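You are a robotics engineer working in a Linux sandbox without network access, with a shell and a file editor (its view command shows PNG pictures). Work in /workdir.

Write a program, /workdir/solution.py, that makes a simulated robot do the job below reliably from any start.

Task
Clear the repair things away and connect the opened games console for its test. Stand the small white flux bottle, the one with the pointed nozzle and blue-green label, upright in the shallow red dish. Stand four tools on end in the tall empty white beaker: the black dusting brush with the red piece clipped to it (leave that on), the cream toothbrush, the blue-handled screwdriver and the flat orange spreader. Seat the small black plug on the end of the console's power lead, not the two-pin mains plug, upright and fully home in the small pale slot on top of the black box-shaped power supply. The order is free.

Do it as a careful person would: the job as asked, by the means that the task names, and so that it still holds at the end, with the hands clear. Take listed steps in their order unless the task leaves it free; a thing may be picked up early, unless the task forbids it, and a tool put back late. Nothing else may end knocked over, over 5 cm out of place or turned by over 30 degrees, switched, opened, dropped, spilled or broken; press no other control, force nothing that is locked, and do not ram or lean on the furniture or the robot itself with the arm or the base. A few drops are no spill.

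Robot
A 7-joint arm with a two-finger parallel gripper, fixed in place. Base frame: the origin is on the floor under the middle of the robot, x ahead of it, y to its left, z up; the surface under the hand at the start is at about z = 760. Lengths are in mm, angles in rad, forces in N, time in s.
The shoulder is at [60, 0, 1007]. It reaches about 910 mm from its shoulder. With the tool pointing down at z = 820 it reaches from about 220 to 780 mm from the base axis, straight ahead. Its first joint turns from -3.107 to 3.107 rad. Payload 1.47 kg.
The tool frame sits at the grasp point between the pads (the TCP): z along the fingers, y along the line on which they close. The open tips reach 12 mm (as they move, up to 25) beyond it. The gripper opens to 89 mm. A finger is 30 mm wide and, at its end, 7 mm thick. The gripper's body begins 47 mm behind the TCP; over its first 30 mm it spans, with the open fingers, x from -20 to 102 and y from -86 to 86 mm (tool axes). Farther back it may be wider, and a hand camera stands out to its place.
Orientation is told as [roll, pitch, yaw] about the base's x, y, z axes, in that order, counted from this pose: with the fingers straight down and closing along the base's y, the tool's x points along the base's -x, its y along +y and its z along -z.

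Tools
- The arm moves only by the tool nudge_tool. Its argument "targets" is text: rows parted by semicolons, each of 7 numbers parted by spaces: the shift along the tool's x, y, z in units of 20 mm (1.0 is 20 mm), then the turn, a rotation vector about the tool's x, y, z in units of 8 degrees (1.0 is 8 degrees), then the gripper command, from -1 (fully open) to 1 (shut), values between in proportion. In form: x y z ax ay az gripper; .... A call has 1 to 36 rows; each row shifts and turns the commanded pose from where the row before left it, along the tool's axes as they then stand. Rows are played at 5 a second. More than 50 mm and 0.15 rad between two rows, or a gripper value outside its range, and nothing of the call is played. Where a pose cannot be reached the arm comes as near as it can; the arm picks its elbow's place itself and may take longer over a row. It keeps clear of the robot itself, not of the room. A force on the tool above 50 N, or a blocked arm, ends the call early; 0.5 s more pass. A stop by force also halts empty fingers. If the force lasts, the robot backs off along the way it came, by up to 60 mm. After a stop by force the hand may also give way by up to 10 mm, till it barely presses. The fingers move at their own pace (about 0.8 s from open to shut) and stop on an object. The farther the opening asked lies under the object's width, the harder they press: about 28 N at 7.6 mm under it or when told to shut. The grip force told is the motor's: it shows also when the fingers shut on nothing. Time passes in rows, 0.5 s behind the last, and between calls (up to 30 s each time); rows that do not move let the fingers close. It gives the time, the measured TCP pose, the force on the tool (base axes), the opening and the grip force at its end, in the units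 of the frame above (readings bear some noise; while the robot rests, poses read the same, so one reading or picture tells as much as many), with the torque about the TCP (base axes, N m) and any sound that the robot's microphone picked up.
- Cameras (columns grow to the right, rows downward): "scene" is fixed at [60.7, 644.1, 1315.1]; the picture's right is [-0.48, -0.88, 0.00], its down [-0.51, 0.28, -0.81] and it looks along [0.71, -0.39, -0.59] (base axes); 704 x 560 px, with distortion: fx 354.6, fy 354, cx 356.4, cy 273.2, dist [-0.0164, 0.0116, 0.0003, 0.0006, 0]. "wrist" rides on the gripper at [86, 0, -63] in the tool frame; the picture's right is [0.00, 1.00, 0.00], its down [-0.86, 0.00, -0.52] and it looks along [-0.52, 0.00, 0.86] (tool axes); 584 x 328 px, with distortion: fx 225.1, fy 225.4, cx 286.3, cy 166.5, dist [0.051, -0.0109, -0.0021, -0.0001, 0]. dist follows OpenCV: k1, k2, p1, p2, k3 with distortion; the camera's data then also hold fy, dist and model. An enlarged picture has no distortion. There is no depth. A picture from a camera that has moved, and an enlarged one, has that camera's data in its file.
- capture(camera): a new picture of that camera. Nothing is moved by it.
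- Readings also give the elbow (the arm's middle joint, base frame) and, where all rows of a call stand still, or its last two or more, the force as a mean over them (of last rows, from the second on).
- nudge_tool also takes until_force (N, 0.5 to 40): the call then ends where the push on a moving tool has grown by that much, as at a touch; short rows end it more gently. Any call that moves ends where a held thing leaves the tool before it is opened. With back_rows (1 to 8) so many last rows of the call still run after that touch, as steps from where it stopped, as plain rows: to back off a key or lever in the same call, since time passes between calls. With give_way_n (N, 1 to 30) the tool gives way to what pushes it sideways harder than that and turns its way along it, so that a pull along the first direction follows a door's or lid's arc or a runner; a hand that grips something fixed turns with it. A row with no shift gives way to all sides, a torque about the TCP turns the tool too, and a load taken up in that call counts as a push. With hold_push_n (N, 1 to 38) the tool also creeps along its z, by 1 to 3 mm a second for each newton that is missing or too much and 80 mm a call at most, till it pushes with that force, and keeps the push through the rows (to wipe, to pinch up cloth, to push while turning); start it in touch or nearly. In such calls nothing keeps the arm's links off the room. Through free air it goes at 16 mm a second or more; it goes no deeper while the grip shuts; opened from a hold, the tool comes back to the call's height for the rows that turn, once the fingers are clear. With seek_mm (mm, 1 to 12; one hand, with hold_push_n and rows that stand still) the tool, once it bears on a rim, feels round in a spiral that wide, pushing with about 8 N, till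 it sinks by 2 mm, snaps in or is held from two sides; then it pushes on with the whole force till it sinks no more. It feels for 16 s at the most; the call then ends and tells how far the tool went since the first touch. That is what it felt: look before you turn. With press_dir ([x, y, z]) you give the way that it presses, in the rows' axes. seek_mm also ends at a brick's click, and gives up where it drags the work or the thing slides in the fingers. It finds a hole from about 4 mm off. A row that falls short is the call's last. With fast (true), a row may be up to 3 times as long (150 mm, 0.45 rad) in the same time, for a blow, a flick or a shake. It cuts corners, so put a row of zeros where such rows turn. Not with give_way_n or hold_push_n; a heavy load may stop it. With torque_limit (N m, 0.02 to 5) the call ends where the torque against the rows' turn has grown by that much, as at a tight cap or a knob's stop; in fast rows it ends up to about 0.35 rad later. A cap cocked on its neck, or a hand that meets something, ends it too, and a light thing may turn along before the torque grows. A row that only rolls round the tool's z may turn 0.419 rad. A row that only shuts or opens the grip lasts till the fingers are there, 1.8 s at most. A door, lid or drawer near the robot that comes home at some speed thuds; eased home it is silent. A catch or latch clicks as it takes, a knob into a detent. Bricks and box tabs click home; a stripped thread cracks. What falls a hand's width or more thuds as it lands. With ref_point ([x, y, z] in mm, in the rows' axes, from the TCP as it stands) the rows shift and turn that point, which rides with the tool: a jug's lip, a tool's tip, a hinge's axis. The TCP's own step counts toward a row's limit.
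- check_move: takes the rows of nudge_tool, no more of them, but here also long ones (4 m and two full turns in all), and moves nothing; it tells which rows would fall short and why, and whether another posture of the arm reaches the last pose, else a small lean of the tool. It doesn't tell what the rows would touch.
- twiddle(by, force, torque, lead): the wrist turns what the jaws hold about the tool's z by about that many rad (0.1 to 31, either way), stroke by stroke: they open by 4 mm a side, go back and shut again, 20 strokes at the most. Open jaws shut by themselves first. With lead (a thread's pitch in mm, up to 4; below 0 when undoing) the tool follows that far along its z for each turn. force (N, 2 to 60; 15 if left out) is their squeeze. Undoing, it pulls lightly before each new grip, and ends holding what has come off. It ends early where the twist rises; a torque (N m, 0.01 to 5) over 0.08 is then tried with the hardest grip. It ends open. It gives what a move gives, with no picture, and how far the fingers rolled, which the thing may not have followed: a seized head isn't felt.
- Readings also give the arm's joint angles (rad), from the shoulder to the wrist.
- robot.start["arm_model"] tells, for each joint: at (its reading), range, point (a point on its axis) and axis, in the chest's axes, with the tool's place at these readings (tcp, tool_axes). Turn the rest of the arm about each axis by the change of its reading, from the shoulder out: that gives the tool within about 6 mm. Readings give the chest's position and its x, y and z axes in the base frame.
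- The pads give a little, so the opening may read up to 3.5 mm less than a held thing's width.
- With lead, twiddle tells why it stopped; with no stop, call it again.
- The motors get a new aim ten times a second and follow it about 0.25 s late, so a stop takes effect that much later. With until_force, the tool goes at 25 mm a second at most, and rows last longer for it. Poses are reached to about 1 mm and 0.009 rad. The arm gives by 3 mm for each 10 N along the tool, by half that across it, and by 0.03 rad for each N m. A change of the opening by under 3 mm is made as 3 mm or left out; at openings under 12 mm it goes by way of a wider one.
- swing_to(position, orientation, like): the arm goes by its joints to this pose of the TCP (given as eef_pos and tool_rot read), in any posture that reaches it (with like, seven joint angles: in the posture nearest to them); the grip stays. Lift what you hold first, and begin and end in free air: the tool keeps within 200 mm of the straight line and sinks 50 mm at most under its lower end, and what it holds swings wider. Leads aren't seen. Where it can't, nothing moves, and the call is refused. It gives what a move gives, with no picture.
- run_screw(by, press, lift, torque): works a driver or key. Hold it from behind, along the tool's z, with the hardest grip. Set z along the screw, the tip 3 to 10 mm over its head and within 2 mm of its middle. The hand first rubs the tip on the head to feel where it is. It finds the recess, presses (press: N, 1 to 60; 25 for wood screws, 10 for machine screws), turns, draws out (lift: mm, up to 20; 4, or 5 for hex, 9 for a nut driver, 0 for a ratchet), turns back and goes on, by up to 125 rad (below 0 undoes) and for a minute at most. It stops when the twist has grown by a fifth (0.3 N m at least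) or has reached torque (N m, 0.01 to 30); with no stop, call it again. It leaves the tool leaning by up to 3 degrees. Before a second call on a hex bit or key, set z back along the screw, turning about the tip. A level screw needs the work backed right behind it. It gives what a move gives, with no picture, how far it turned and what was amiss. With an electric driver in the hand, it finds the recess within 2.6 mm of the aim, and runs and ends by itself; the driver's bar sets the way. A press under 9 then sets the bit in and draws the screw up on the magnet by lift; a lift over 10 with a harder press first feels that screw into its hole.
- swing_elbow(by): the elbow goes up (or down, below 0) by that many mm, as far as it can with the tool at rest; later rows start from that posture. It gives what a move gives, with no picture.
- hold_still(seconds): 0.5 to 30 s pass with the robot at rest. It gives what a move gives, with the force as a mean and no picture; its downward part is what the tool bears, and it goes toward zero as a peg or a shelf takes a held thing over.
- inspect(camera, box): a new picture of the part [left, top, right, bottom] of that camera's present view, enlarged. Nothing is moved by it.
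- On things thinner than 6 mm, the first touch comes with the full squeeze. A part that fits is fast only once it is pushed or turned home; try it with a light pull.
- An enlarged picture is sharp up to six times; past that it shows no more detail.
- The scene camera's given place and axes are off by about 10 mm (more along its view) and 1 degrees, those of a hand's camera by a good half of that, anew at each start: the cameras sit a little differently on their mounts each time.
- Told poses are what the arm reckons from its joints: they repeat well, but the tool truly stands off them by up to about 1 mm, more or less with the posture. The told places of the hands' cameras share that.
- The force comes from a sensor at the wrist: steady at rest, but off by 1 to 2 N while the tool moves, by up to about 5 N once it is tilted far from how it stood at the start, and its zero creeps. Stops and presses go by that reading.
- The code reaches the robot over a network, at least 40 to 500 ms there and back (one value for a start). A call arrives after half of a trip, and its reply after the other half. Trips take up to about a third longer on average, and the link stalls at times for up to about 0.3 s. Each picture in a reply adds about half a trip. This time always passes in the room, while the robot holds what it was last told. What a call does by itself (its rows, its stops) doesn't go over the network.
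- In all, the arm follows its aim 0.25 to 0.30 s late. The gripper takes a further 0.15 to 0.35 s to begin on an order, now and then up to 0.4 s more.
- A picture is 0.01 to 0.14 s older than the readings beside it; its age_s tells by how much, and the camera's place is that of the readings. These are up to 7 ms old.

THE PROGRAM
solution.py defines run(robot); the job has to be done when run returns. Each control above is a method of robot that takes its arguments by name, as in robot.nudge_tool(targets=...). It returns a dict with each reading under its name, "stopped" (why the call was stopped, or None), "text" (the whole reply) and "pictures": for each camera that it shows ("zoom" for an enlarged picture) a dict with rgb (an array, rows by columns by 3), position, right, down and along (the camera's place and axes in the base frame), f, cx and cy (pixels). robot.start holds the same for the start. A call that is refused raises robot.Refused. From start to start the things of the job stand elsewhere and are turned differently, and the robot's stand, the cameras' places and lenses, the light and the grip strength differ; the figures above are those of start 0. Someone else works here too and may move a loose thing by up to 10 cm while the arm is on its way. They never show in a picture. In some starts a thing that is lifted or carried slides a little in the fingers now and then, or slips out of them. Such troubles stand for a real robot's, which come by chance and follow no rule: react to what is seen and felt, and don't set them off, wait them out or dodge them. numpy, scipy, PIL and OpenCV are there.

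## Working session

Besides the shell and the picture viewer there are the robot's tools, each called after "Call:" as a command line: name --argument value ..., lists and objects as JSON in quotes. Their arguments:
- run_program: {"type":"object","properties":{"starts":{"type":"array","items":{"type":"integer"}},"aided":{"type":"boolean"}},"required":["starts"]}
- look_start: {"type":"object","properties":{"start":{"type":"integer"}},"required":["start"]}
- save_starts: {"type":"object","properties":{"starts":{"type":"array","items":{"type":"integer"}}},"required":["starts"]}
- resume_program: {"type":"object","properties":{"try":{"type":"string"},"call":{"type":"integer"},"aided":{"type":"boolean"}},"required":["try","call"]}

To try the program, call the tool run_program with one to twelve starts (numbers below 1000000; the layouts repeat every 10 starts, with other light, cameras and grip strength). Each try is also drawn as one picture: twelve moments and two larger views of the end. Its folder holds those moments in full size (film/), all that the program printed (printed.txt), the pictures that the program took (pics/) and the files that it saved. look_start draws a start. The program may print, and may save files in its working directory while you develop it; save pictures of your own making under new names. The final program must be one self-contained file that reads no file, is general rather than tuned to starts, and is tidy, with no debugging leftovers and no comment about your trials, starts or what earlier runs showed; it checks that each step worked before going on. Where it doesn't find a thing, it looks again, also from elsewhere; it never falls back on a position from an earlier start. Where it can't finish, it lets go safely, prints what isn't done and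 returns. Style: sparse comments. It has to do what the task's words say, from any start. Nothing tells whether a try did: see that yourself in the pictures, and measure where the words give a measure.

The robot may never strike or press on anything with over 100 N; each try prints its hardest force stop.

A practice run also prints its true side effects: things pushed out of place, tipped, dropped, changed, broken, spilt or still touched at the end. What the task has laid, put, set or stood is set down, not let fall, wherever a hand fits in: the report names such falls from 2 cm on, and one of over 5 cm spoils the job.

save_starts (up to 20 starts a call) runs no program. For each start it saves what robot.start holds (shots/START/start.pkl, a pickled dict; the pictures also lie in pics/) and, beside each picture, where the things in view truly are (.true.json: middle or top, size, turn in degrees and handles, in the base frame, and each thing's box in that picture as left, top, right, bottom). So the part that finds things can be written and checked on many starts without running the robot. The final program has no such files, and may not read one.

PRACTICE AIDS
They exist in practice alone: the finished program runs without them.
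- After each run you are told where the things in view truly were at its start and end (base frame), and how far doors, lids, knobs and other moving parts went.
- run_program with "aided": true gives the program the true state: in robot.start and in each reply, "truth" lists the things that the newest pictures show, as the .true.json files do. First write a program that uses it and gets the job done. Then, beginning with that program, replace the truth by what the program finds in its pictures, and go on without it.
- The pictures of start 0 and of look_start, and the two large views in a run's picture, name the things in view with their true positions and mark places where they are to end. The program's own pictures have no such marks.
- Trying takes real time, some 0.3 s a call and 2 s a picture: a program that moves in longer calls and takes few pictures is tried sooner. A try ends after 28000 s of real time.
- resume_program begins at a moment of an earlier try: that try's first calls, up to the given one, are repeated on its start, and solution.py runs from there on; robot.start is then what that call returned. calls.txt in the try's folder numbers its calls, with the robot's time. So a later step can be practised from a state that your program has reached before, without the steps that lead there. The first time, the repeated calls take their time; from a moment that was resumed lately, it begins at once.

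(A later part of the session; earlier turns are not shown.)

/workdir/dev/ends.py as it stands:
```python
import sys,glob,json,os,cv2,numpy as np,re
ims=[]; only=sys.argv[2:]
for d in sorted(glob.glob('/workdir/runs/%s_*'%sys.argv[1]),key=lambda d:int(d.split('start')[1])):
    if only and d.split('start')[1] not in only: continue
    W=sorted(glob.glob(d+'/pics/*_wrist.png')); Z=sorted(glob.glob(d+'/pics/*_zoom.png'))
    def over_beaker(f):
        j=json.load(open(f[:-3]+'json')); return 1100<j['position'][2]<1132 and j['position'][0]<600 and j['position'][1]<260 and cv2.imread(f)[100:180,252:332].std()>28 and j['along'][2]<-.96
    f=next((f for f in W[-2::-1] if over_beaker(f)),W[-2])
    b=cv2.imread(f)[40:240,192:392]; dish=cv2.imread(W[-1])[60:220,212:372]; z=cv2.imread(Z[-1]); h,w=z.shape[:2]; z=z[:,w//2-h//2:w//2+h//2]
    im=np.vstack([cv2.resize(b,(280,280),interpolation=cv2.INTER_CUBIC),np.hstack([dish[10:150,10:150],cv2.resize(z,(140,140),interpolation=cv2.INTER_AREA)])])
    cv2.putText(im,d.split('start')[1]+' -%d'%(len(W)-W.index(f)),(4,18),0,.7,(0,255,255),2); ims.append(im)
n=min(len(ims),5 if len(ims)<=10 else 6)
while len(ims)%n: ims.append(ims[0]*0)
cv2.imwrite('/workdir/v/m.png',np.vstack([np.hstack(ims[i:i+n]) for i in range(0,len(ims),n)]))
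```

Call:
run_program --starts '[130,131,132,133,134,135,136,137,138,139]' --aided false

```text
start 130: the program ran to its end; ended at 506 s after 256 calls; force stops 0; side effects: none; picture: runs/050_start130/film.png
truly, at the start (base frame, mm): flux bottle middle [560.0, 663.0, 803.0], turned -145.0 degrees; screw dish top [740.0, 110.0, 764.0], turned -90.0 degrees; dusting brush middle [868.0, 241.0, 769.0], turned -81.0 degrees; water beaker middle [460.0, 138.0, 825.0], turned -8.0 degrees; toothbrush middle [349.0, 53.0, 767.0], turned -104.0 degrees; torx screwdriver middle [401.0, 537.0, 767.0], turned -45.0 degrees; paste spreader middle [378.0, 388.0, 764.0], turned -8.0 degrees; console lead plug middle [738.0, 277.0, 771.0], turned -89.0 degrees; console power supply middle [610.0, 255.0, 784.0], turned 180.0 degrees; soldering iron lead middle [580.0, -6.0, 769.0]
truly, at the end (base frame, mm): flux bottle middle [740.0, 110.0, 807.0], turned 155.0 degrees; screw dish top [740.0, 110.0, 764.0], turned -90.0 degrees; dusting brush middle [462.0, 142.0, 826.0], turned -128.0 degrees; water beaker middle [460.0, 138.0, 825.0], turned -8.0 degrees; toothbrush middle [494.0, 127.0, 857.0], turned -21.0 degrees; torx screwdriver middle [450.0, 136.0, 818.0], turned 106.0 degrees; paste spreader middle [474.0, 116.0, 826.0], turned 100.0 degrees; console lead plug middle [671.0, 263.0, 818.0], turned -95.0 degrees; console power supply middle [610.0, 255.0, 784.0], turned 180.0 degrees; flux bottle nozzle cap middle [740.0, 110.0, 861.0], turned 155.0 degrees; soldering station power key middle [690.0, 28.0, 846.0], slid to -0.0 (shut 0.0, open 2.0); temperature dial middle [732.0, -24.0, 853.0], turned to -120.0 degrees (shut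 -120.0, open 120.0); soldering station middle [720.0, 0.0, 802.0], turned -90.0 degrees; screw dish middle [740.0, 110.0, 770.0], turned -90.0 degrees; practice board middle [655.0, 155.0, 770.0], turned -90.0 degrees; soldering iron lead middle [580.0, -6.0, 769.0]
truly, parts that move: brass wool slides from 0 (shut) to 12 (open) mm: -0 at the start, -0 to -0 on the way, -0 at the end; soldering station power key slides from 0 (shut) to 2 (open) mm: -0 at the start, -0 to -0 on the way, -0 at the end; temperature dial turns from -120 (shut) to 120 (open) degrees: -120 at the start, -120 to -120 on the way, -120 at the end; 12 V key slides from 0 (shut) to 2 (open) mm: -0 at the start, -0 to -0 on the way, -0 at the end; cooling fan rotor turns from 0 (shut) to 360 (open) degrees: -0 at the start, -0 to -0 on the way, -0 at the end; resistor box lid turns from 0 (shut) to 105 (open) degrees: -0 at the start, -0 to -0 on the way, -0 at the end; near box latch turns from 0 (shut) to 90 (open) degrees: -0 at the start, -0 to -0 on the way, -0 at the end
Trouble: the screwdriver slipped out of the fingers.
All done.

start 131: the program ran to its end; ended at 357 s after 213 calls; force stops 0; side effects: none; picture: runs/050_start131/film.png
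truly, at the start (base frame, mm): flux bottle middle [543.0, 535.0, 803.0], turned -104.0 degrees; screw dish top [690.0, -90.0, 764.0], turned -90.0 degrees; dusting brush middle [818.0, 41.0, 769.0], turned -81.0 degrees; water beaker middle [402.0, -281.0, 825.0], turned 127.0 degrees; toothbrush middle [318.0, 20.0, 767.0], turned 154.0 degrees; torx screwdriver middle [447.0, 290.0, 767.0], turned -109.0 degrees; paste spreader middle [394.0, -136.0, 764.0], turned 18.0 degrees; console lead plug middle [688.0, 77.0, 771.0], turned -89.0 degrees; console power supply middle [560.0, 55.0, 784.0], turned 180.0 degrees; alcohol bottle cap middle [524.0, 272.0, 924.0], turned -89.0 degrees; isopropyl alcohol bottle middle [524.0, 272.0, 844.0], turned -89.0 degrees; 12 V key middle [520.0, 58.0, 810.0], slid to -0.0 (shut 0.0, open 2.0); console front cover middle [580.0, 251.0, 785.0], turned -90.0 degrees; cooling fan rotor middle [675.0, 213.0, 813.0], turned to -0.0 degrees (shut 0.0, open 360.0); power brick cord middle [698.0, 112.0, 781.0]; yellow jumper wire middle [718.0, 377.0, 835.0]
truly, at the end (base frame, mm): flux bottle middle [691.0, -88.0, 807.0], turned -179.0 degrees; screw dish top [690.0, -90.0, 764.0], turned -90.0 degrees; dusting brush middle [405.0, -285.0, 826.0], turned -175.0 degrees; water beaker middle [402.0, -281.0, 825.0], turned 127.0 degrees; toothbrush middle [382.0, -312.0, 857.0], turned 60.0 degrees; console lead plug middle [621.0, 63.0, 818.0], turned -95.0 degrees; console power supply middle [560.0, 55.0, 784.0], turned 180.0 degrees; flux bottle nozzle cap middle [691.0, -88.0, 861.0], turned -179.0 degrees; soldering station power key middle [640.0, -172.0, 846.0], slid to -0.0 (shut 0.0, open 2.0); temperature dial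 middle [682.0, -224.0, 853.0], turned to -120.0 degrees (shut -120.0, open 120.0); practice board middle [605.0, -45.0, 770.0], turned -90.0 degrees; screw dish middle [690.0, -90.0, 770.0], turned -90.0 degrees; soldering station middle [670.0, -200.0, 802.0], turned -90.0 degrees; 12 V key middle [520.0, 58.0, 810.0], slid to -0.0 (shut 0.0, open 2.0); power brick cord middle [692.0, 115.0, 797.0]; soldering iron lead middle [530.0, -206.0, 769.0]
truly, parts that move: 12 V key slides from 0 (shut) to 2 (open) mm: -0 at the start, -0 to -0 on the way, -0 at the end; cooling fan rotor turns from 0 (shut) to 360 (open) degrees: -0 at the start, -0.3 to -0 on the way, -0.3 at the end; resistor box lid turns from 0 (shut) to 105 (open) degrees: -0 at the start, -0 to -0 on the way, -0 at the end; near box latch turns from 0 (shut) to 90 (open) degrees: -0 at the start, -0 to -0 on the way, -0 at the end; soldering station power key slides from 0 (shut) to 2 (open) mm: -0 at the start, -0 to -0 on the way, -0 at the end; temperature dial turns from -120 (shut) to 120 (open) degrees: -120 at the start, -120 to -120 on the way, -120 at the end; brass wool slides from 0 (shut) to 12 (open) mm: -0 at the start, -0 to -0 on the way, -0 at the end
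All done.

start 132: the program ran to its end; ended at 434 s after 232 calls; force stops 0; side effects: none; picture: runs/050_start132/film.png
truly, at the start (base frame, mm): flux bottle middle [373.0, 487.0, 803.0], turned -122.0 degrees; screw dish top [740.0, 60.0, 764.0], turned -90.0 degrees; dusting brush middle [868.0, 191.0, 769.0], turned -81.0 degrees; water beaker middle [358.0, -92.0, 825.0], turned -53.0 degrees; toothbrush middle [410.0, 155.0, 767.0], turned -90.0 degrees; torx screwdriver middle [373.0, 607.0, 767.0], turned 110.0 degrees; paste spreader middle [301.0, 346.0, 764.0], turned -87.0 degrees; console lead plug middle [738.0, 227.0, 771.0], turned -89.0 degrees; console power supply middle [610.0, 205.0, 784.0], turned 180.0 degrees; flux bottle nozzle cap middle [373.0, 487.0, 857.0], turned -122.0 degrees; alcohol bottle cap middle [574.0, 422.0, 924.0], turned -89.0 degrees; isopropyl alcohol bottle middle [574.0, 422.0, 844.0], turned -89.0 degrees
truly, at the end (base frame, mm): flux bottle middle [740.0, 61.0, 807.0], turned -121.0 degrees; screw dish top [740.0, 60.0, 764.0], turned -90.0 degrees; dusting brush middle [362.0, -95.0, 826.0], turned -164.0 degrees; water beaker middle [358.0, -92.0, 825.0], turned -53.0 degrees; toothbrush middle [359.0, -129.0, 857.0], turned 89.0 degrees; torx screwdriver middle [368.0, -70.0, 828.0], turned -82.0 degrees; console lead plug middle [672.0, 214.0, 818.0], turned -95.0 degrees; console power supply middle [611.0, 205.0, 784.0], turned -179.0 degrees; flux bottle nozzle cap middle [740.0, 61.0, 861.0], turned -121.0 degrees; soldering station power key middle [690.0, -22.0, 846.0], slid to -0.0 (shut 0.0, open 2.0); temperature dial middle [732.0, -74.0, 853.0], turned to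 -120.0 degrees (shut -120.0, open 120.0); soldering station middle [720.0, -50.0, 802.0], turned -90.0 degrees; practice board middle [655.0, 105.0, 770.0], turned -90.0 degrees; screw dish middle [740.0, 60.0, 770.0], turned -90.0 degrees; 12 V key middle [571.0, 208.0, 810.0], slid to -0.0 (shut 0.0, open 2.0); case screw middle [833.0, 83.0, 763.0], turned -80.0 degrees
truly, parts that move: resistor box lid turns from 0 (shut) to 105 (open) degrees: -0 at the start, -0 to -0 on the way, -0 at the end; 12 V key slides from 0 (shut) to 2 (open) mm: -0 at the start, -0 to -0 on the way, -0 at the end; cooling fan rotor turns from 0 (shut) to 360 (open) degrees: -0 at the start, -0 to -0 on the way, -0 at the end; soldering station power key slides from 0 (shut) to 2 (open) mm: -0 at the start, -0 to -0 on the way, -0 at the end; temperature dial turns from -120 (shut) to 120 (open) degrees: -120 at the start, -120 to -120 on the way, -120 at the end; brass wool slides from 0 (shut) to 12 (open) mm: -0 at the start, -0 to -0 on the way, -0 at the end; near box latch turns from 0 (shut) to 90 (open) degrees: -0 at the start, -0 to -0 on the way, -0 at the end
All done.

start 133: the program ran to its end; ended at 346 s after 212 calls; force stops 0; side effects: none; picture: runs/050_start133/film.png
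truly, at the start (base frame, mm): flux bottle middle [442.0, 741.0, 803.0], turned -156.0 degrees; screw dish top [690.0, 110.0, 764.0], turned -90.0 degrees; dusting brush middle [818.0, 241.0, 769.0], turned -81.0 degrees; water beaker middle [364.0, -119.0, 825.0], turned -103.0 degrees; toothbrush middle [366.0, 493.0, 767.0], turned 37.0 degrees; torx screwdriver middle [406.0, 348.0, 767.0], turned -75.0 degrees; paste spreader middle [288.0, 133.0, 764.0], turned -111.0 degrees; console lead plug middle [688.0, 277.0, 771.0], turned -89.0 degrees; console power supply middle [560.0, 255.0, 784.0], turned 180.0 degrees; alcohol bottle cap middle [524.0, 472.0, 924.0], turned -88.0 degrees
truly, at the end (base frame, mm): flux bottle middle [690.0, 111.0, 807.0], turned 128.0 degrees; screw dish top [690.0, 110.0, 764.0], turned -90.0 degrees; dusting brush middle [368.0, -121.0, 826.0], turned -158.0 degrees; water beaker middle [364.0, -119.0, 825.0], turned -103.0 degrees; toothbrush middle [375.0, -154.0, 857.0], turned 109.0 degrees; console lead plug middle [621.0, 263.0, 818.0], turned -94.0 degrees; console power supply middle [560.0, 255.0, 784.0], turned -180.0 degrees; flux bottle nozzle cap middle [690.0, 111.0, 861.0], turned 128.0 degrees; soldering station power key middle [640.0, 28.0, 846.0], slid to -0.0 (shut 0.0, open 2.0); temperature dial middle [682.0, -24.0, 853.0], turned to -120.0 degrees (shut -120.0, open 120.0); soldering station middle [670.0, 0.0, 802.0], turned -90.0 degrees; practice board middle [605.0, 155.0, 770.0], turned -90.0 degrees; screw dish middle [690.0, 110.0, 770.0], turned -90.0 degrees; 12 V key middle [520.0, 258.0, 810.0], slid to -0.0 (shut 0.0, open 2.0); power brick cord middle [694.0, 314.0, 791.0]; soldering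 iron lead middle [530.0, -6.0, 769.0]
truly, parts that move: 12 V key slides from 0 (shut) to 2 (open) mm: -0 at the start, -0 to -0 on the way, -0 at the end; resistor box lid turns from 0 (shut) to 105 (open) degrees: -0 at the start, -0 to -0 on the way, -0 at the end; cooling fan rotor turns from 0 (shut) to 360 (open) degrees: -0 at the start, -0.1 to -0 on the way, -0.1 at the end; soldering station power key slides from 0 (shut) to 2 (open) mm: -0 at the start, -0 to -0 on the way, -0 at the end; temperature dial turns from -120 (shut) to 120 (open) degrees: -120 at the start, -120 to -120 on the way, -120 at the end; fume extractor key slides from 0 (shut) to 2 (open) mm: -0 at the start, -0 to -0 on the way, -0 at the end; brass wool slides from 0 (shut) to 12 (open) mm: -0 at the start, -0 to -0 on the way, -0 at the end; near box latch turns from 0 (shut) to 90 (open) degrees: -0 at the start, -0 to -0 on the way, -0 at the end
All done.

start 134: the program ran to its end; ended at 502 s after 299 calls; force stops 0; side effects: none; picture: runs/050_start134/film.png
truly, at the start (base frame, mm): flux bottle middle [505.0, 557.0, 803.0], turned 111.0 degrees; screw dish top [690.0, 110.0, 764.0], turned -90.0 degrees; dusting brush middle [818.0, 241.0, 769.0], turned -81.0 degrees; water beaker middle [371.0, 43.0, 825.0], turned 10.0 degrees; toothbrush middle [309.0, 340.0, 767.0], turned 162.0 degrees; torx screwdriver middle [420.0, 539.0, 767.0], turned -53.0 degrees; paste spreader middle [257.0, 131.0, 764.0], turned 79.0 degrees; console lead plug middle [688.0, 277.0, 771.0], turned -89.0 degrees; console power supply middle [560.0, 255.0, 784.0], turned 180.0 degrees; 12 V key middle [520.0, 258.0, 810.0], slid to -0.0 (shut 0.0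, open 2.0); soldering station power key middle [640.0, 28.0, 846.0], slid to -0.0 (shut 0.0, open 2.0); soldering iron lead middle [530.0, -6.0, 769.0]; temperature dial middle [682.0, -24.0, 853.0], turned to -120.0 degrees (shut -120.0, open 120.0)
truly, at the end (base frame, mm): flux bottle middle [690.0, 109.0, 807.0], turned 168.0 degrees; screw dish top [690.0, 110.0, 764.0], turned -90.0 degrees; dusting brush middle [377.0, 48.0, 828.0], turned -114.0 degrees; water beaker middle [371.0, 43.0, 825.0], turned 10.0 degrees; toothbrush middle [343.0, 67.0, 857.0], turned -43.0 degrees; torx screwdriver middle [372.0, 38.0, 818.0], turned 4.0 degrees; paste spreader middle [372.0, 22.0, 825.0], turned 134.0 degrees; console lead plug middle [621.0, 263.0, 818.0], turned -95.0 degrees; console power supply middle [560.0, 255.0, 784.0], turned 180.0 degrees; flux bottle nozzle cap middle [690.0, 109.0, 861.0], turned 168.0 degrees; soldering station power key middle [640.0, 28.0, 846.0], slid to -0.0 (shut 0.0, open 2.0); temperature dial middle [682.0, -24.0, 853.0], turned to -120.0 degrees (shut -120.0, open 120.0); soldering station middle [670.0, 0.0, 802.0], turned -90.0 degrees; screw dish middle [690.0, 110.0, 770.0], turned -90.0 degrees; practice board middle [605.0, 155.0, 770.0], turned -90.0 degrees; soldering iron middle [657.0, -115.0, 800.0], turned 0.0 degrees
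truly, parts that move: 12 V key slides from 0 (shut) to 2 (open) mm: -0 at the start, -0 to -0 on the way, -0 at the end; soldering station power key slides from 0 (shut) to 2 (open) mm: -0 at the start, -0 to -0 on the way, -0 at the end; temperature dial turns from -120 (shut) to 120 (open) degrees: -120 at the start, -120 to -120 on the way, -120 at the end; resistor box lid turns from 0 (shut) to 105 (open) degrees: -0 at the start, -0 to -0 on the way, -0 at the end; cooling fan rotor turns from 0 (shut) to 360 (open) degrees: -0 at the start, -0 to -0 on the way, 0 at the end; brass wool slides from 0 (shut) to 12 (open) mm: -0 at the start, -0 to -0 on the way, -0 at the end; near box latch turns from 0 (shut) to 90 (open) degrees: -0 at the start, -0 to -0 on the way, -0 at the end; extractor rotor turns from 0 (shut) to 360 (open) degrees: -0.3 at the start, -0.3 to -0.3 on the way, -0.3 at the end
Trouble: the flux bottle slipped out of the fingers.
Trouble: the flux bottle slipped out of the fingers.
All done.

start 135: the program ran to its end; ended at 425 s after 226 calls; force stops 0; side effects: none; picture: runs/050_start135/film.png
truly, at the start (base frame, mm): flux bottle middle [425.0, 401.0, 803.0], turned 120.0 degrees; screw dish top [690.0, 160.0, 764.0], turned -90.0 degrees; dusting brush middle [818.0, 291.0, 769.0], turned -81.0 degrees; water beaker middle [329.0, -84.0, 825.0], turned 106.0 degrees; toothbrush middle [313.0, 612.0, 767.0], turned 141.0 degrees; torx screwdriver middle [381.0, 760.0, 767.0], turned 145.0 degrees; paste spreader middle [298.0, 420.0, 764.0], turned -122.0 degrees; console lead plug middle [688.0, 327.0, 771.0], turned -89.0 degrees; console power supply middle [560.0, 305.0, 784.0], turned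 180.0 degrees; flux bottle nozzle cap middle [425.0, 401.0, 857.0], turned 120.0 degrees
truly, at the end (base frame, mm): flux bottle middle [688.0, 160.0, 807.0], turned 139.0 degrees; screw dish top [690.0, 160.0, 764.0], turned -90.0 degrees; dusting brush middle [340.0, -89.0, 834.0], turned -132.0 degrees; water beaker middle [329.0, -84.0, 825.0], turned 106.0 degrees; toothbrush middle [356.0, -108.0, 857.0], turned 148.0 degrees; console lead plug middle [621.0, 313.0, 818.0], turned -94.0 degrees; console power supply middle [560.0, 305.0, 784.0], turned 180.0 degrees; flux bottle nozzle cap middle [688.0, 160.0, 861.0], turned 139.0 degrees; soldering station power key middle [640.0, 78.0, 846.0], slid to -0.0 (shut 0.0, open 2.0); temperature dial middle [682.0, 26.0, 853.0], turned to -120.0 degrees (shut -120.0, open 120.0); soldering station middle [670.0, 50.0, 802.0], turned -90.0 degrees; screw dish middle [690.0, 160.0, 770.0], turned -90.0 degrees; practice board middle [605.0, 205.0, 770.0], turned -90.0 degrees; 12 V key middle [520.0, 308.0, 810.0], slid to -0.0 (shut 0.0, open 2.0); soldering iron lead middle [530.0, 44.0, 769.0]; soldering iron middle [657.0, -65.0, 800.0], turned 0.0 degrees
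truly, parts that move: 12 V key slides from 0 (shut) to 2 (open) mm: -0 at the start, -0 to -0 on the way, -0 at the end; resistor box lid turns from 0 (shut) to 105 (open) degrees: -0 at the start, -0 to -0 on the way, -0 at the end; cooling fan rotor turns from 0 (shut) to 360 (open) degrees: -0 at the start, -0.1 to -0 on the way, -0.1 at the end; soldering station power key slides from 0 (shut) to 2 (open) mm: -0 at the start, -0 to -0 on the way, -0 at the end; temperature dial turns from -120 (shut) to 120 (open) degrees: -120 at the start, -120 to -120 on the way, -120 at the end; fume extractor key slides from 0 (shut) to 2 (open) mm: -0 at the start, -0 to -0 on the way, -0 at the end; brass wool slides from 0 (shut) to 12 (open) mm: -0 at the start, -0 to -0 on the way, -0 at the end; near box latch turns from 0 (shut) to 90 (open) degrees: -0 at the start, -0 to -0 on the way, -0 at the end
All done.

start 136: the program ran to its end; ended at 422 s after 239 calls; force stops 0; side effects: none; picture: runs/050_start136/film.png
truly, at the start (base frame, mm): flux bottle middle [375.0, 545.0, 803.0], turned 111.0 degrees; screw dish top [690.0, 160.0, 764.0], turned -90.0 degrees; dusting brush middle [818.0, 291.0, 769.0], turned -81.0 degrees; water beaker middle [390.0, -61.0, 825.0], turned 47.0 degrees; toothbrush middle [285.0, 356.0, 767.0], turned 155.0 degrees; torx screwdriver middle [335.0, 715.0, 767.0], turned 142.0 degrees; paste spreader middle [411.0, 202.0, 764.0], turned 79.0 degrees; console lead plug middle [688.0, 327.0, 771.0], turned -89.0 degrees; console power supply middle [560.0, 305.0, 784.0], turned 180.0 degrees; flux bottle nozzle cap middle [375.0, 545.0, 857.0], turned 111.0 degrees; alcohol bottle cap middle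 [524.0, 522.0, 924.0], turned -89.0 degrees
truly, at the end (base frame, mm): flux bottle middle [689.0, 160.0, 807.0], turned 80.0 degrees; screw dish top [690.0, 160.0, 764.0], turned -90.0 degrees; dusting brush middle [395.0, -64.0, 826.0], turned -139.0 degrees; water beaker middle [390.0, -61.0, 825.0], turned 47.0 degrees; toothbrush middle [400.0, -95.0, 856.0], turned 117.0 degrees; torx screwdriver middle [384.0, -45.0, 826.0], turned -34.0 degrees; console lead plug middle [621.0, 313.0, 818.0], turned -94.0 degrees; console power supply middle [560.0, 305.0, 784.0], turned 180.0 degrees; flux bottle nozzle cap middle [689.0, 160.0, 861.0], turned 80.0 degrees; soldering station power key middle [640.0, 78.0, 846.0], slid to -0.0 (shut 0.0, open 2.0); temperature dial middle [682.0, 26.0, 853.0], turned to -120.0 degrees (shut -120.0, open 120.0); soldering station middle [670.0, 50.0, 802.0], turned -90.0 degrees; practice board middle [605.0, 205.0, 770.0], turned -90.0 degrees; screw dish middle [690.0, 160.0, 770.0], turned -90.0 degrees; 12 V key middle [520.0, 308.0, 810.0], slid to -0.0 (shut 0.0, open 2.0); soldering iron lead middle [530.0, 44.0, 769.0]
truly, parts that move: 12 V key slides from 0 (shut) to 2 (open) mm: -0 at the start, -0 to -0 on the way, -0 at the end; resistor box lid turns from 0 (shut) to 105 (open) degrees: -0 at the start, -0 to -0 on the way, -0 at the end; cooling fan rotor turns from 0 (shut) to 360 (open) degrees: -0 at the start, -0 to -0 on the way, -0 at the end; soldering station power key slides from 0 (shut) to 2 (open) mm: -0 at the start, -0 to -0 on the way, -0 at the end; temperature dial turns from -120 (shut) to 120 (open) degrees: -120 at the start, -120 to -120 on the way, -120 at the end; fume extractor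 key slides from 0 (shut) to 2 (open) mm: -0 at the start, -0 to -0 on the way, -0 at the end; brass wool slides from 0 (shut) to 12 (open) mm: -0 at the start, -0 to -0 on the way, -0 at the end; near box latch turns from 0 (shut) to 90 (open) degrees: -0 at the start, -0 to -0 on the way, -0 at the end
Trouble: the spreader slipped out of the fingers.
All done.

start 137: the program ran to its end; ended at 405 s after 219 calls; force stops 0; side effects: none; picture: runs/050_start137/film.png
truly, at the start (base frame, mm): flux bottle middle [420.0, 344.0, 803.0], turned -152.0 degrees; screw dish top [690.0, 60.0, 764.0], turned -90.0 degrees; dusting brush middle [818.0, 191.0, 769.0], turned -81.0 degrees; water beaker middle [394.0, -167.0, 825.0], turned 83.0 degrees; toothbrush middle [339.0, 367.0, 767.0], turned 105.0 degrees; torx screwdriver middle [368.0, 596.0, 767.0], turned -123.0 degrees; paste spreader middle [400.0, 185.0, 764.0], turned -92.0 degrees; console lead plug middle [688.0, 227.0, 771.0], turned -89.0 degrees; console power supply middle [560.0, 205.0, 784.0], turned 180.0 degrees; flux bottle nozzle cap middle [420.0, 344.0, 857.0], turned -152.0 degrees; alcohol bottle cap middle [524.0, 422.0, 924.0], turned -88.0 degrees
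truly, at the end (base frame, mm): flux bottle middle [689.0, 61.0, 807.0], turned 177.0 degrees; screw dish top [690.0, 60.0, 764.0], turned -90.0 degrees; dusting brush middle [399.0, -164.0, 827.0], turned -173.0 degrees; water beaker middle [394.0, -167.0, 825.0], turned 83.0 degrees; toothbrush middle [396.0, -187.0, 858.0], turned 88.0 degrees; torx screwdriver middle [386.0, -163.0, 819.0], turned 66.0 degrees; paste spreader middle [397.0, -196.0, 826.0], turned -84.0 degrees; console lead plug middle [621.0, 213.0, 818.0], turned -94.0 degrees; console power supply middle [560.0, 205.0, 784.0], turned -180.0 degrees; flux bottle nozzle cap middle [689.0, 61.0, 861.0], turned 177.0 degrees; soldering station power key middle [640.0, -22.0, 846.0], slid to -0.0 (shut 0.0, open 2.0); temperature dial middle [682.0, -74.0, 853.0], turned to -120.0 degrees (shut -120.0, open 120.0); soldering station middle [670.0, -50.0, 802.0], turned -90.0 degrees; screw dish middle [690.0, 60.0, 770.0], turned -90.0 degrees; practice board middle [605.0, 105.0, 770.0], turned -90.0 degrees; soldering iron middle [657.0, -165.0, 800.0], turned 0.0 degrees
truly, parts that move: 12 V key slides from 0 (shut) to 2 (open) mm: -0 at the start, -0 to -0 on the way, -0 at the end; resistor box lid turns from 0 (shut) to 105 (open) degrees: -0 at the start, -0 to -0 on the way, -0 at the end; cooling fan rotor turns from 0 (shut) to 360 (open) degrees: -0 at the start, -0.1 to -0 on the way, -0.1 at the end; soldering station power key slides from 0 (shut) to 2 (open) mm: -0 at the start, -0 to -0 on the way, -0 at the end; temperature dial turns from -120 (shut) to 120 (open) degrees: -120 at the start, -120 to -120 on the way, -120 at the end; brass wool slides from 0 (shut) to 12 (open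) mm: -0 at the start, -0 to -0 on the way, -0 at the end
All done.

start 138: the program ran to its end; ended at 458 s after 285 calls; force stops 0; side effects: none; picture: runs/050_start138/film.png
truly, at the start (base frame, mm): flux bottle middle [394.0, 472.0, 803.0], turned -59.0 degrees; screw dish top [690.0, 110.0, 764.0], turned -90.0 degrees; dusting brush middle [818.0, 241.0, 769.0], turned -81.0 degrees; water beaker middle [298.0, -4.0, 825.0], turned -169.0 degrees; toothbrush middle [286.0, 418.0, 767.0], turned 110.0 degrees; torx screwdriver middle [443.0, 699.0, 767.0], turned 49.0 degrees; paste spreader middle [331.0, 239.0, 764.0], turned -146.0 degrees; console lead plug middle [688.0, 277.0, 771.0], turned -89.0 degrees; console power supply middle [560.0, 255.0, 784.0], turned 180.0 degrees; soldering station power key middle [640.0, 28.0, 846.0], slid to -0.0 (shut 0.0, open 2.0); soldering iron lead middle [530.0, -6.0, 769.0]; temperature dial middle [682.0, -24.0, 853.0], turned to -120.0 degrees (shut -120.0, open 120.0)
truly, at the end (base frame, mm): flux bottle middle [689.0, 110.0, 807.0], turned -137.0 degrees; screw dish top [690.0, 110.0, 764.0], turned -90.0 degrees; dusting brush middle [303.0, -6.0, 826.0], turned -147.0 degrees; water beaker middle [298.0, -4.0, 825.0], turned -169.0 degrees; toothbrush middle [327.0, -26.0, 856.0], turned 155.0 degrees; console lead plug middle [621.0, 263.0, 818.0], turned -94.0 degrees; console power supply middle [560.0, 255.0, 784.0], turned -180.0 degrees; flux bottle nozzle cap middle [689.0, 110.0, 861.0], turned -137.0 degrees; soldering station power key middle [640.0, 28.0, 846.0], slid to -0.0 (shut 0.0, open 2.0); temperature dial middle [682.0, -24.0, 853.0], turned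 to -120.0 degrees (shut -120.0, open 120.0); soldering station middle [670.0, 0.0, 802.0], turned -90.0 degrees; screw dish middle [690.0, 110.0, 770.0], turned -90.0 degrees; practice board middle [605.0, 155.0, 770.0], turned -90.0 degrees; 12 V key middle [520.0, 258.0, 810.0], slid to -0.0 (shut 0.0, open 2.0); soldering iron lead middle [530.0, -6.0, 769.0]; case screw middle [791.0, 128.0, 763.0], turned -85.0 degrees
truly, parts that move: soldering station power key slides from 0 (shut) to 2 (open) mm: -0 at the start, -0 to -0 on the way, -0 at the end; temperature dial turns from -120 (shut) to 120 (open) degrees: -120 at the start, -120 to -120 on the way, -120 at the end; 12 V key slides from 0 (shut) to 2 (open) mm: -0 at the start, -0 to -0 on the way, -0 at the end; resistor box lid turns from 0 (shut) to 105 (open) degrees: -0 at the start, -0 to -0 on the way, -0 at the end; cooling fan rotor turns from 0 (shut) to 360 (open) degrees: -0 at the start, -0 to -0 on the way, -0 at the end; fume extractor key slides from 0 (shut) to 2 (open) mm: -0 at the start, -0 to -0 on the way, -0 at the end; brass wool slides from 0 (shut) to 12 (open) mm: -0 at the start, -0 to -0 on the way, -0 at the end; near box latch turns from 0 (shut) to 90 (open) degrees: -0 at the start, -0 to -0 on the way, -0 at the end
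Trouble: the flux bottle slipped out of the fingers.
All done.

start 139: the program ran to its end; ended at 436 s after 258 calls; force stops 0; side effects: none; picture: runs/050_start139/film.png
truly, at the start (base frame, mm): flux bottle middle [357.0, 640.0, 803.0], turned 113.0 degrees; screw dish top [690.0, 60.0, 764.0], turned -90.0 degrees; dusting brush middle [818.0, 191.0, 769.0], turned -81.0 degrees; water beaker middle [354.0, -125.0, 825.0], turned -86.0 degrees; toothbrush middle [268.0, 211.0, 767.0], turned -122.0 degrees; torx screwdriver middle [419.0, 496.0, 767.0], turned 132.0 degrees; paste spreader middle [308.0, 372.0, 764.0], turned 79.0 degrees; console lead plug middle [688.0, 227.0, 771.0], turned -89.0 degrees; console power supply middle [560.0, 205.0, 784.0], turned 180.0 degrees
truly, at the end (base frame, mm): flux bottle middle [688.0, 61.0, 807.0], turned 39.0 degrees; screw dish top [690.0, 60.0, 764.0], turned -90.0 degrees; dusting brush middle [357.0, -120.0, 827.0], turned -16.0 degrees; water beaker middle [355.0, -128.0, 825.0], turned -85.0 degrees; toothbrush middle [385.0, -105.0, 857.0], turned -144.0 degrees; console lead plug middle [621.0, 213.0, 818.0], turned -95.0 degrees; console power supply middle [560.0, 205.0, 784.0], turned -180.0 degrees; flux bottle nozzle cap middle [688.0, 61.0, 861.0], turned 39.0 degrees; soldering station power key middle [640.0, -22.0, 846.0], slid to -0.0 (shut 0.0, open 2.0); temperature dial middle [682.0, -74.0, 853.0], turned to -120.0 degrees (shut -120.0, open 120.0); soldering station middle [670.0, -50.0, 802.0], turned -90.0 degrees; practice board middle [605.0, 105.0, 770.0], turned -90.0 degrees; screw dish middle [690.0, 60.0, 770.0], turned -90.0 degrees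; 12 V key middle [520.0, 208.0, 810.0], slid to -0.0 (shut 0.0, open 2.0); soldering iron lead middle [530.0, -56.0, 769.0]; power brick cord middle [694.0, 265.0, 792.0]
truly, parts that move: 12 V key slides from 0 (shut) to 2 (open) mm: -0 at the start, -0 to -0 on the way, -0 at the end; resistor box lid turns from 0 (shut) to 105 (open) degrees: -0 at the start, -0 to -0 on the way, -0 at the end; cooling fan rotor turns from 0 (shut) to 360 (open) degrees: -0 at the start, -0 to -0 on the way, 0 at the end; soldering station power key slides from 0 (shut) to 2 (open) mm: -0 at the start, -0 to -0 on the way, -0 at the end; temperature dial turns from -120 (shut) to 120 (open) degrees: -120 at the start, -120 to -120 on the way, -120 at the end; brass wool slides from 0 (shut) to 12 (open) mm: -0 at the start, -0 to -0 on the way, -0 at the end
All done.
```

```bash
cd /workdir && python3 dev/ends.py 050
```

```text
(no output)
```

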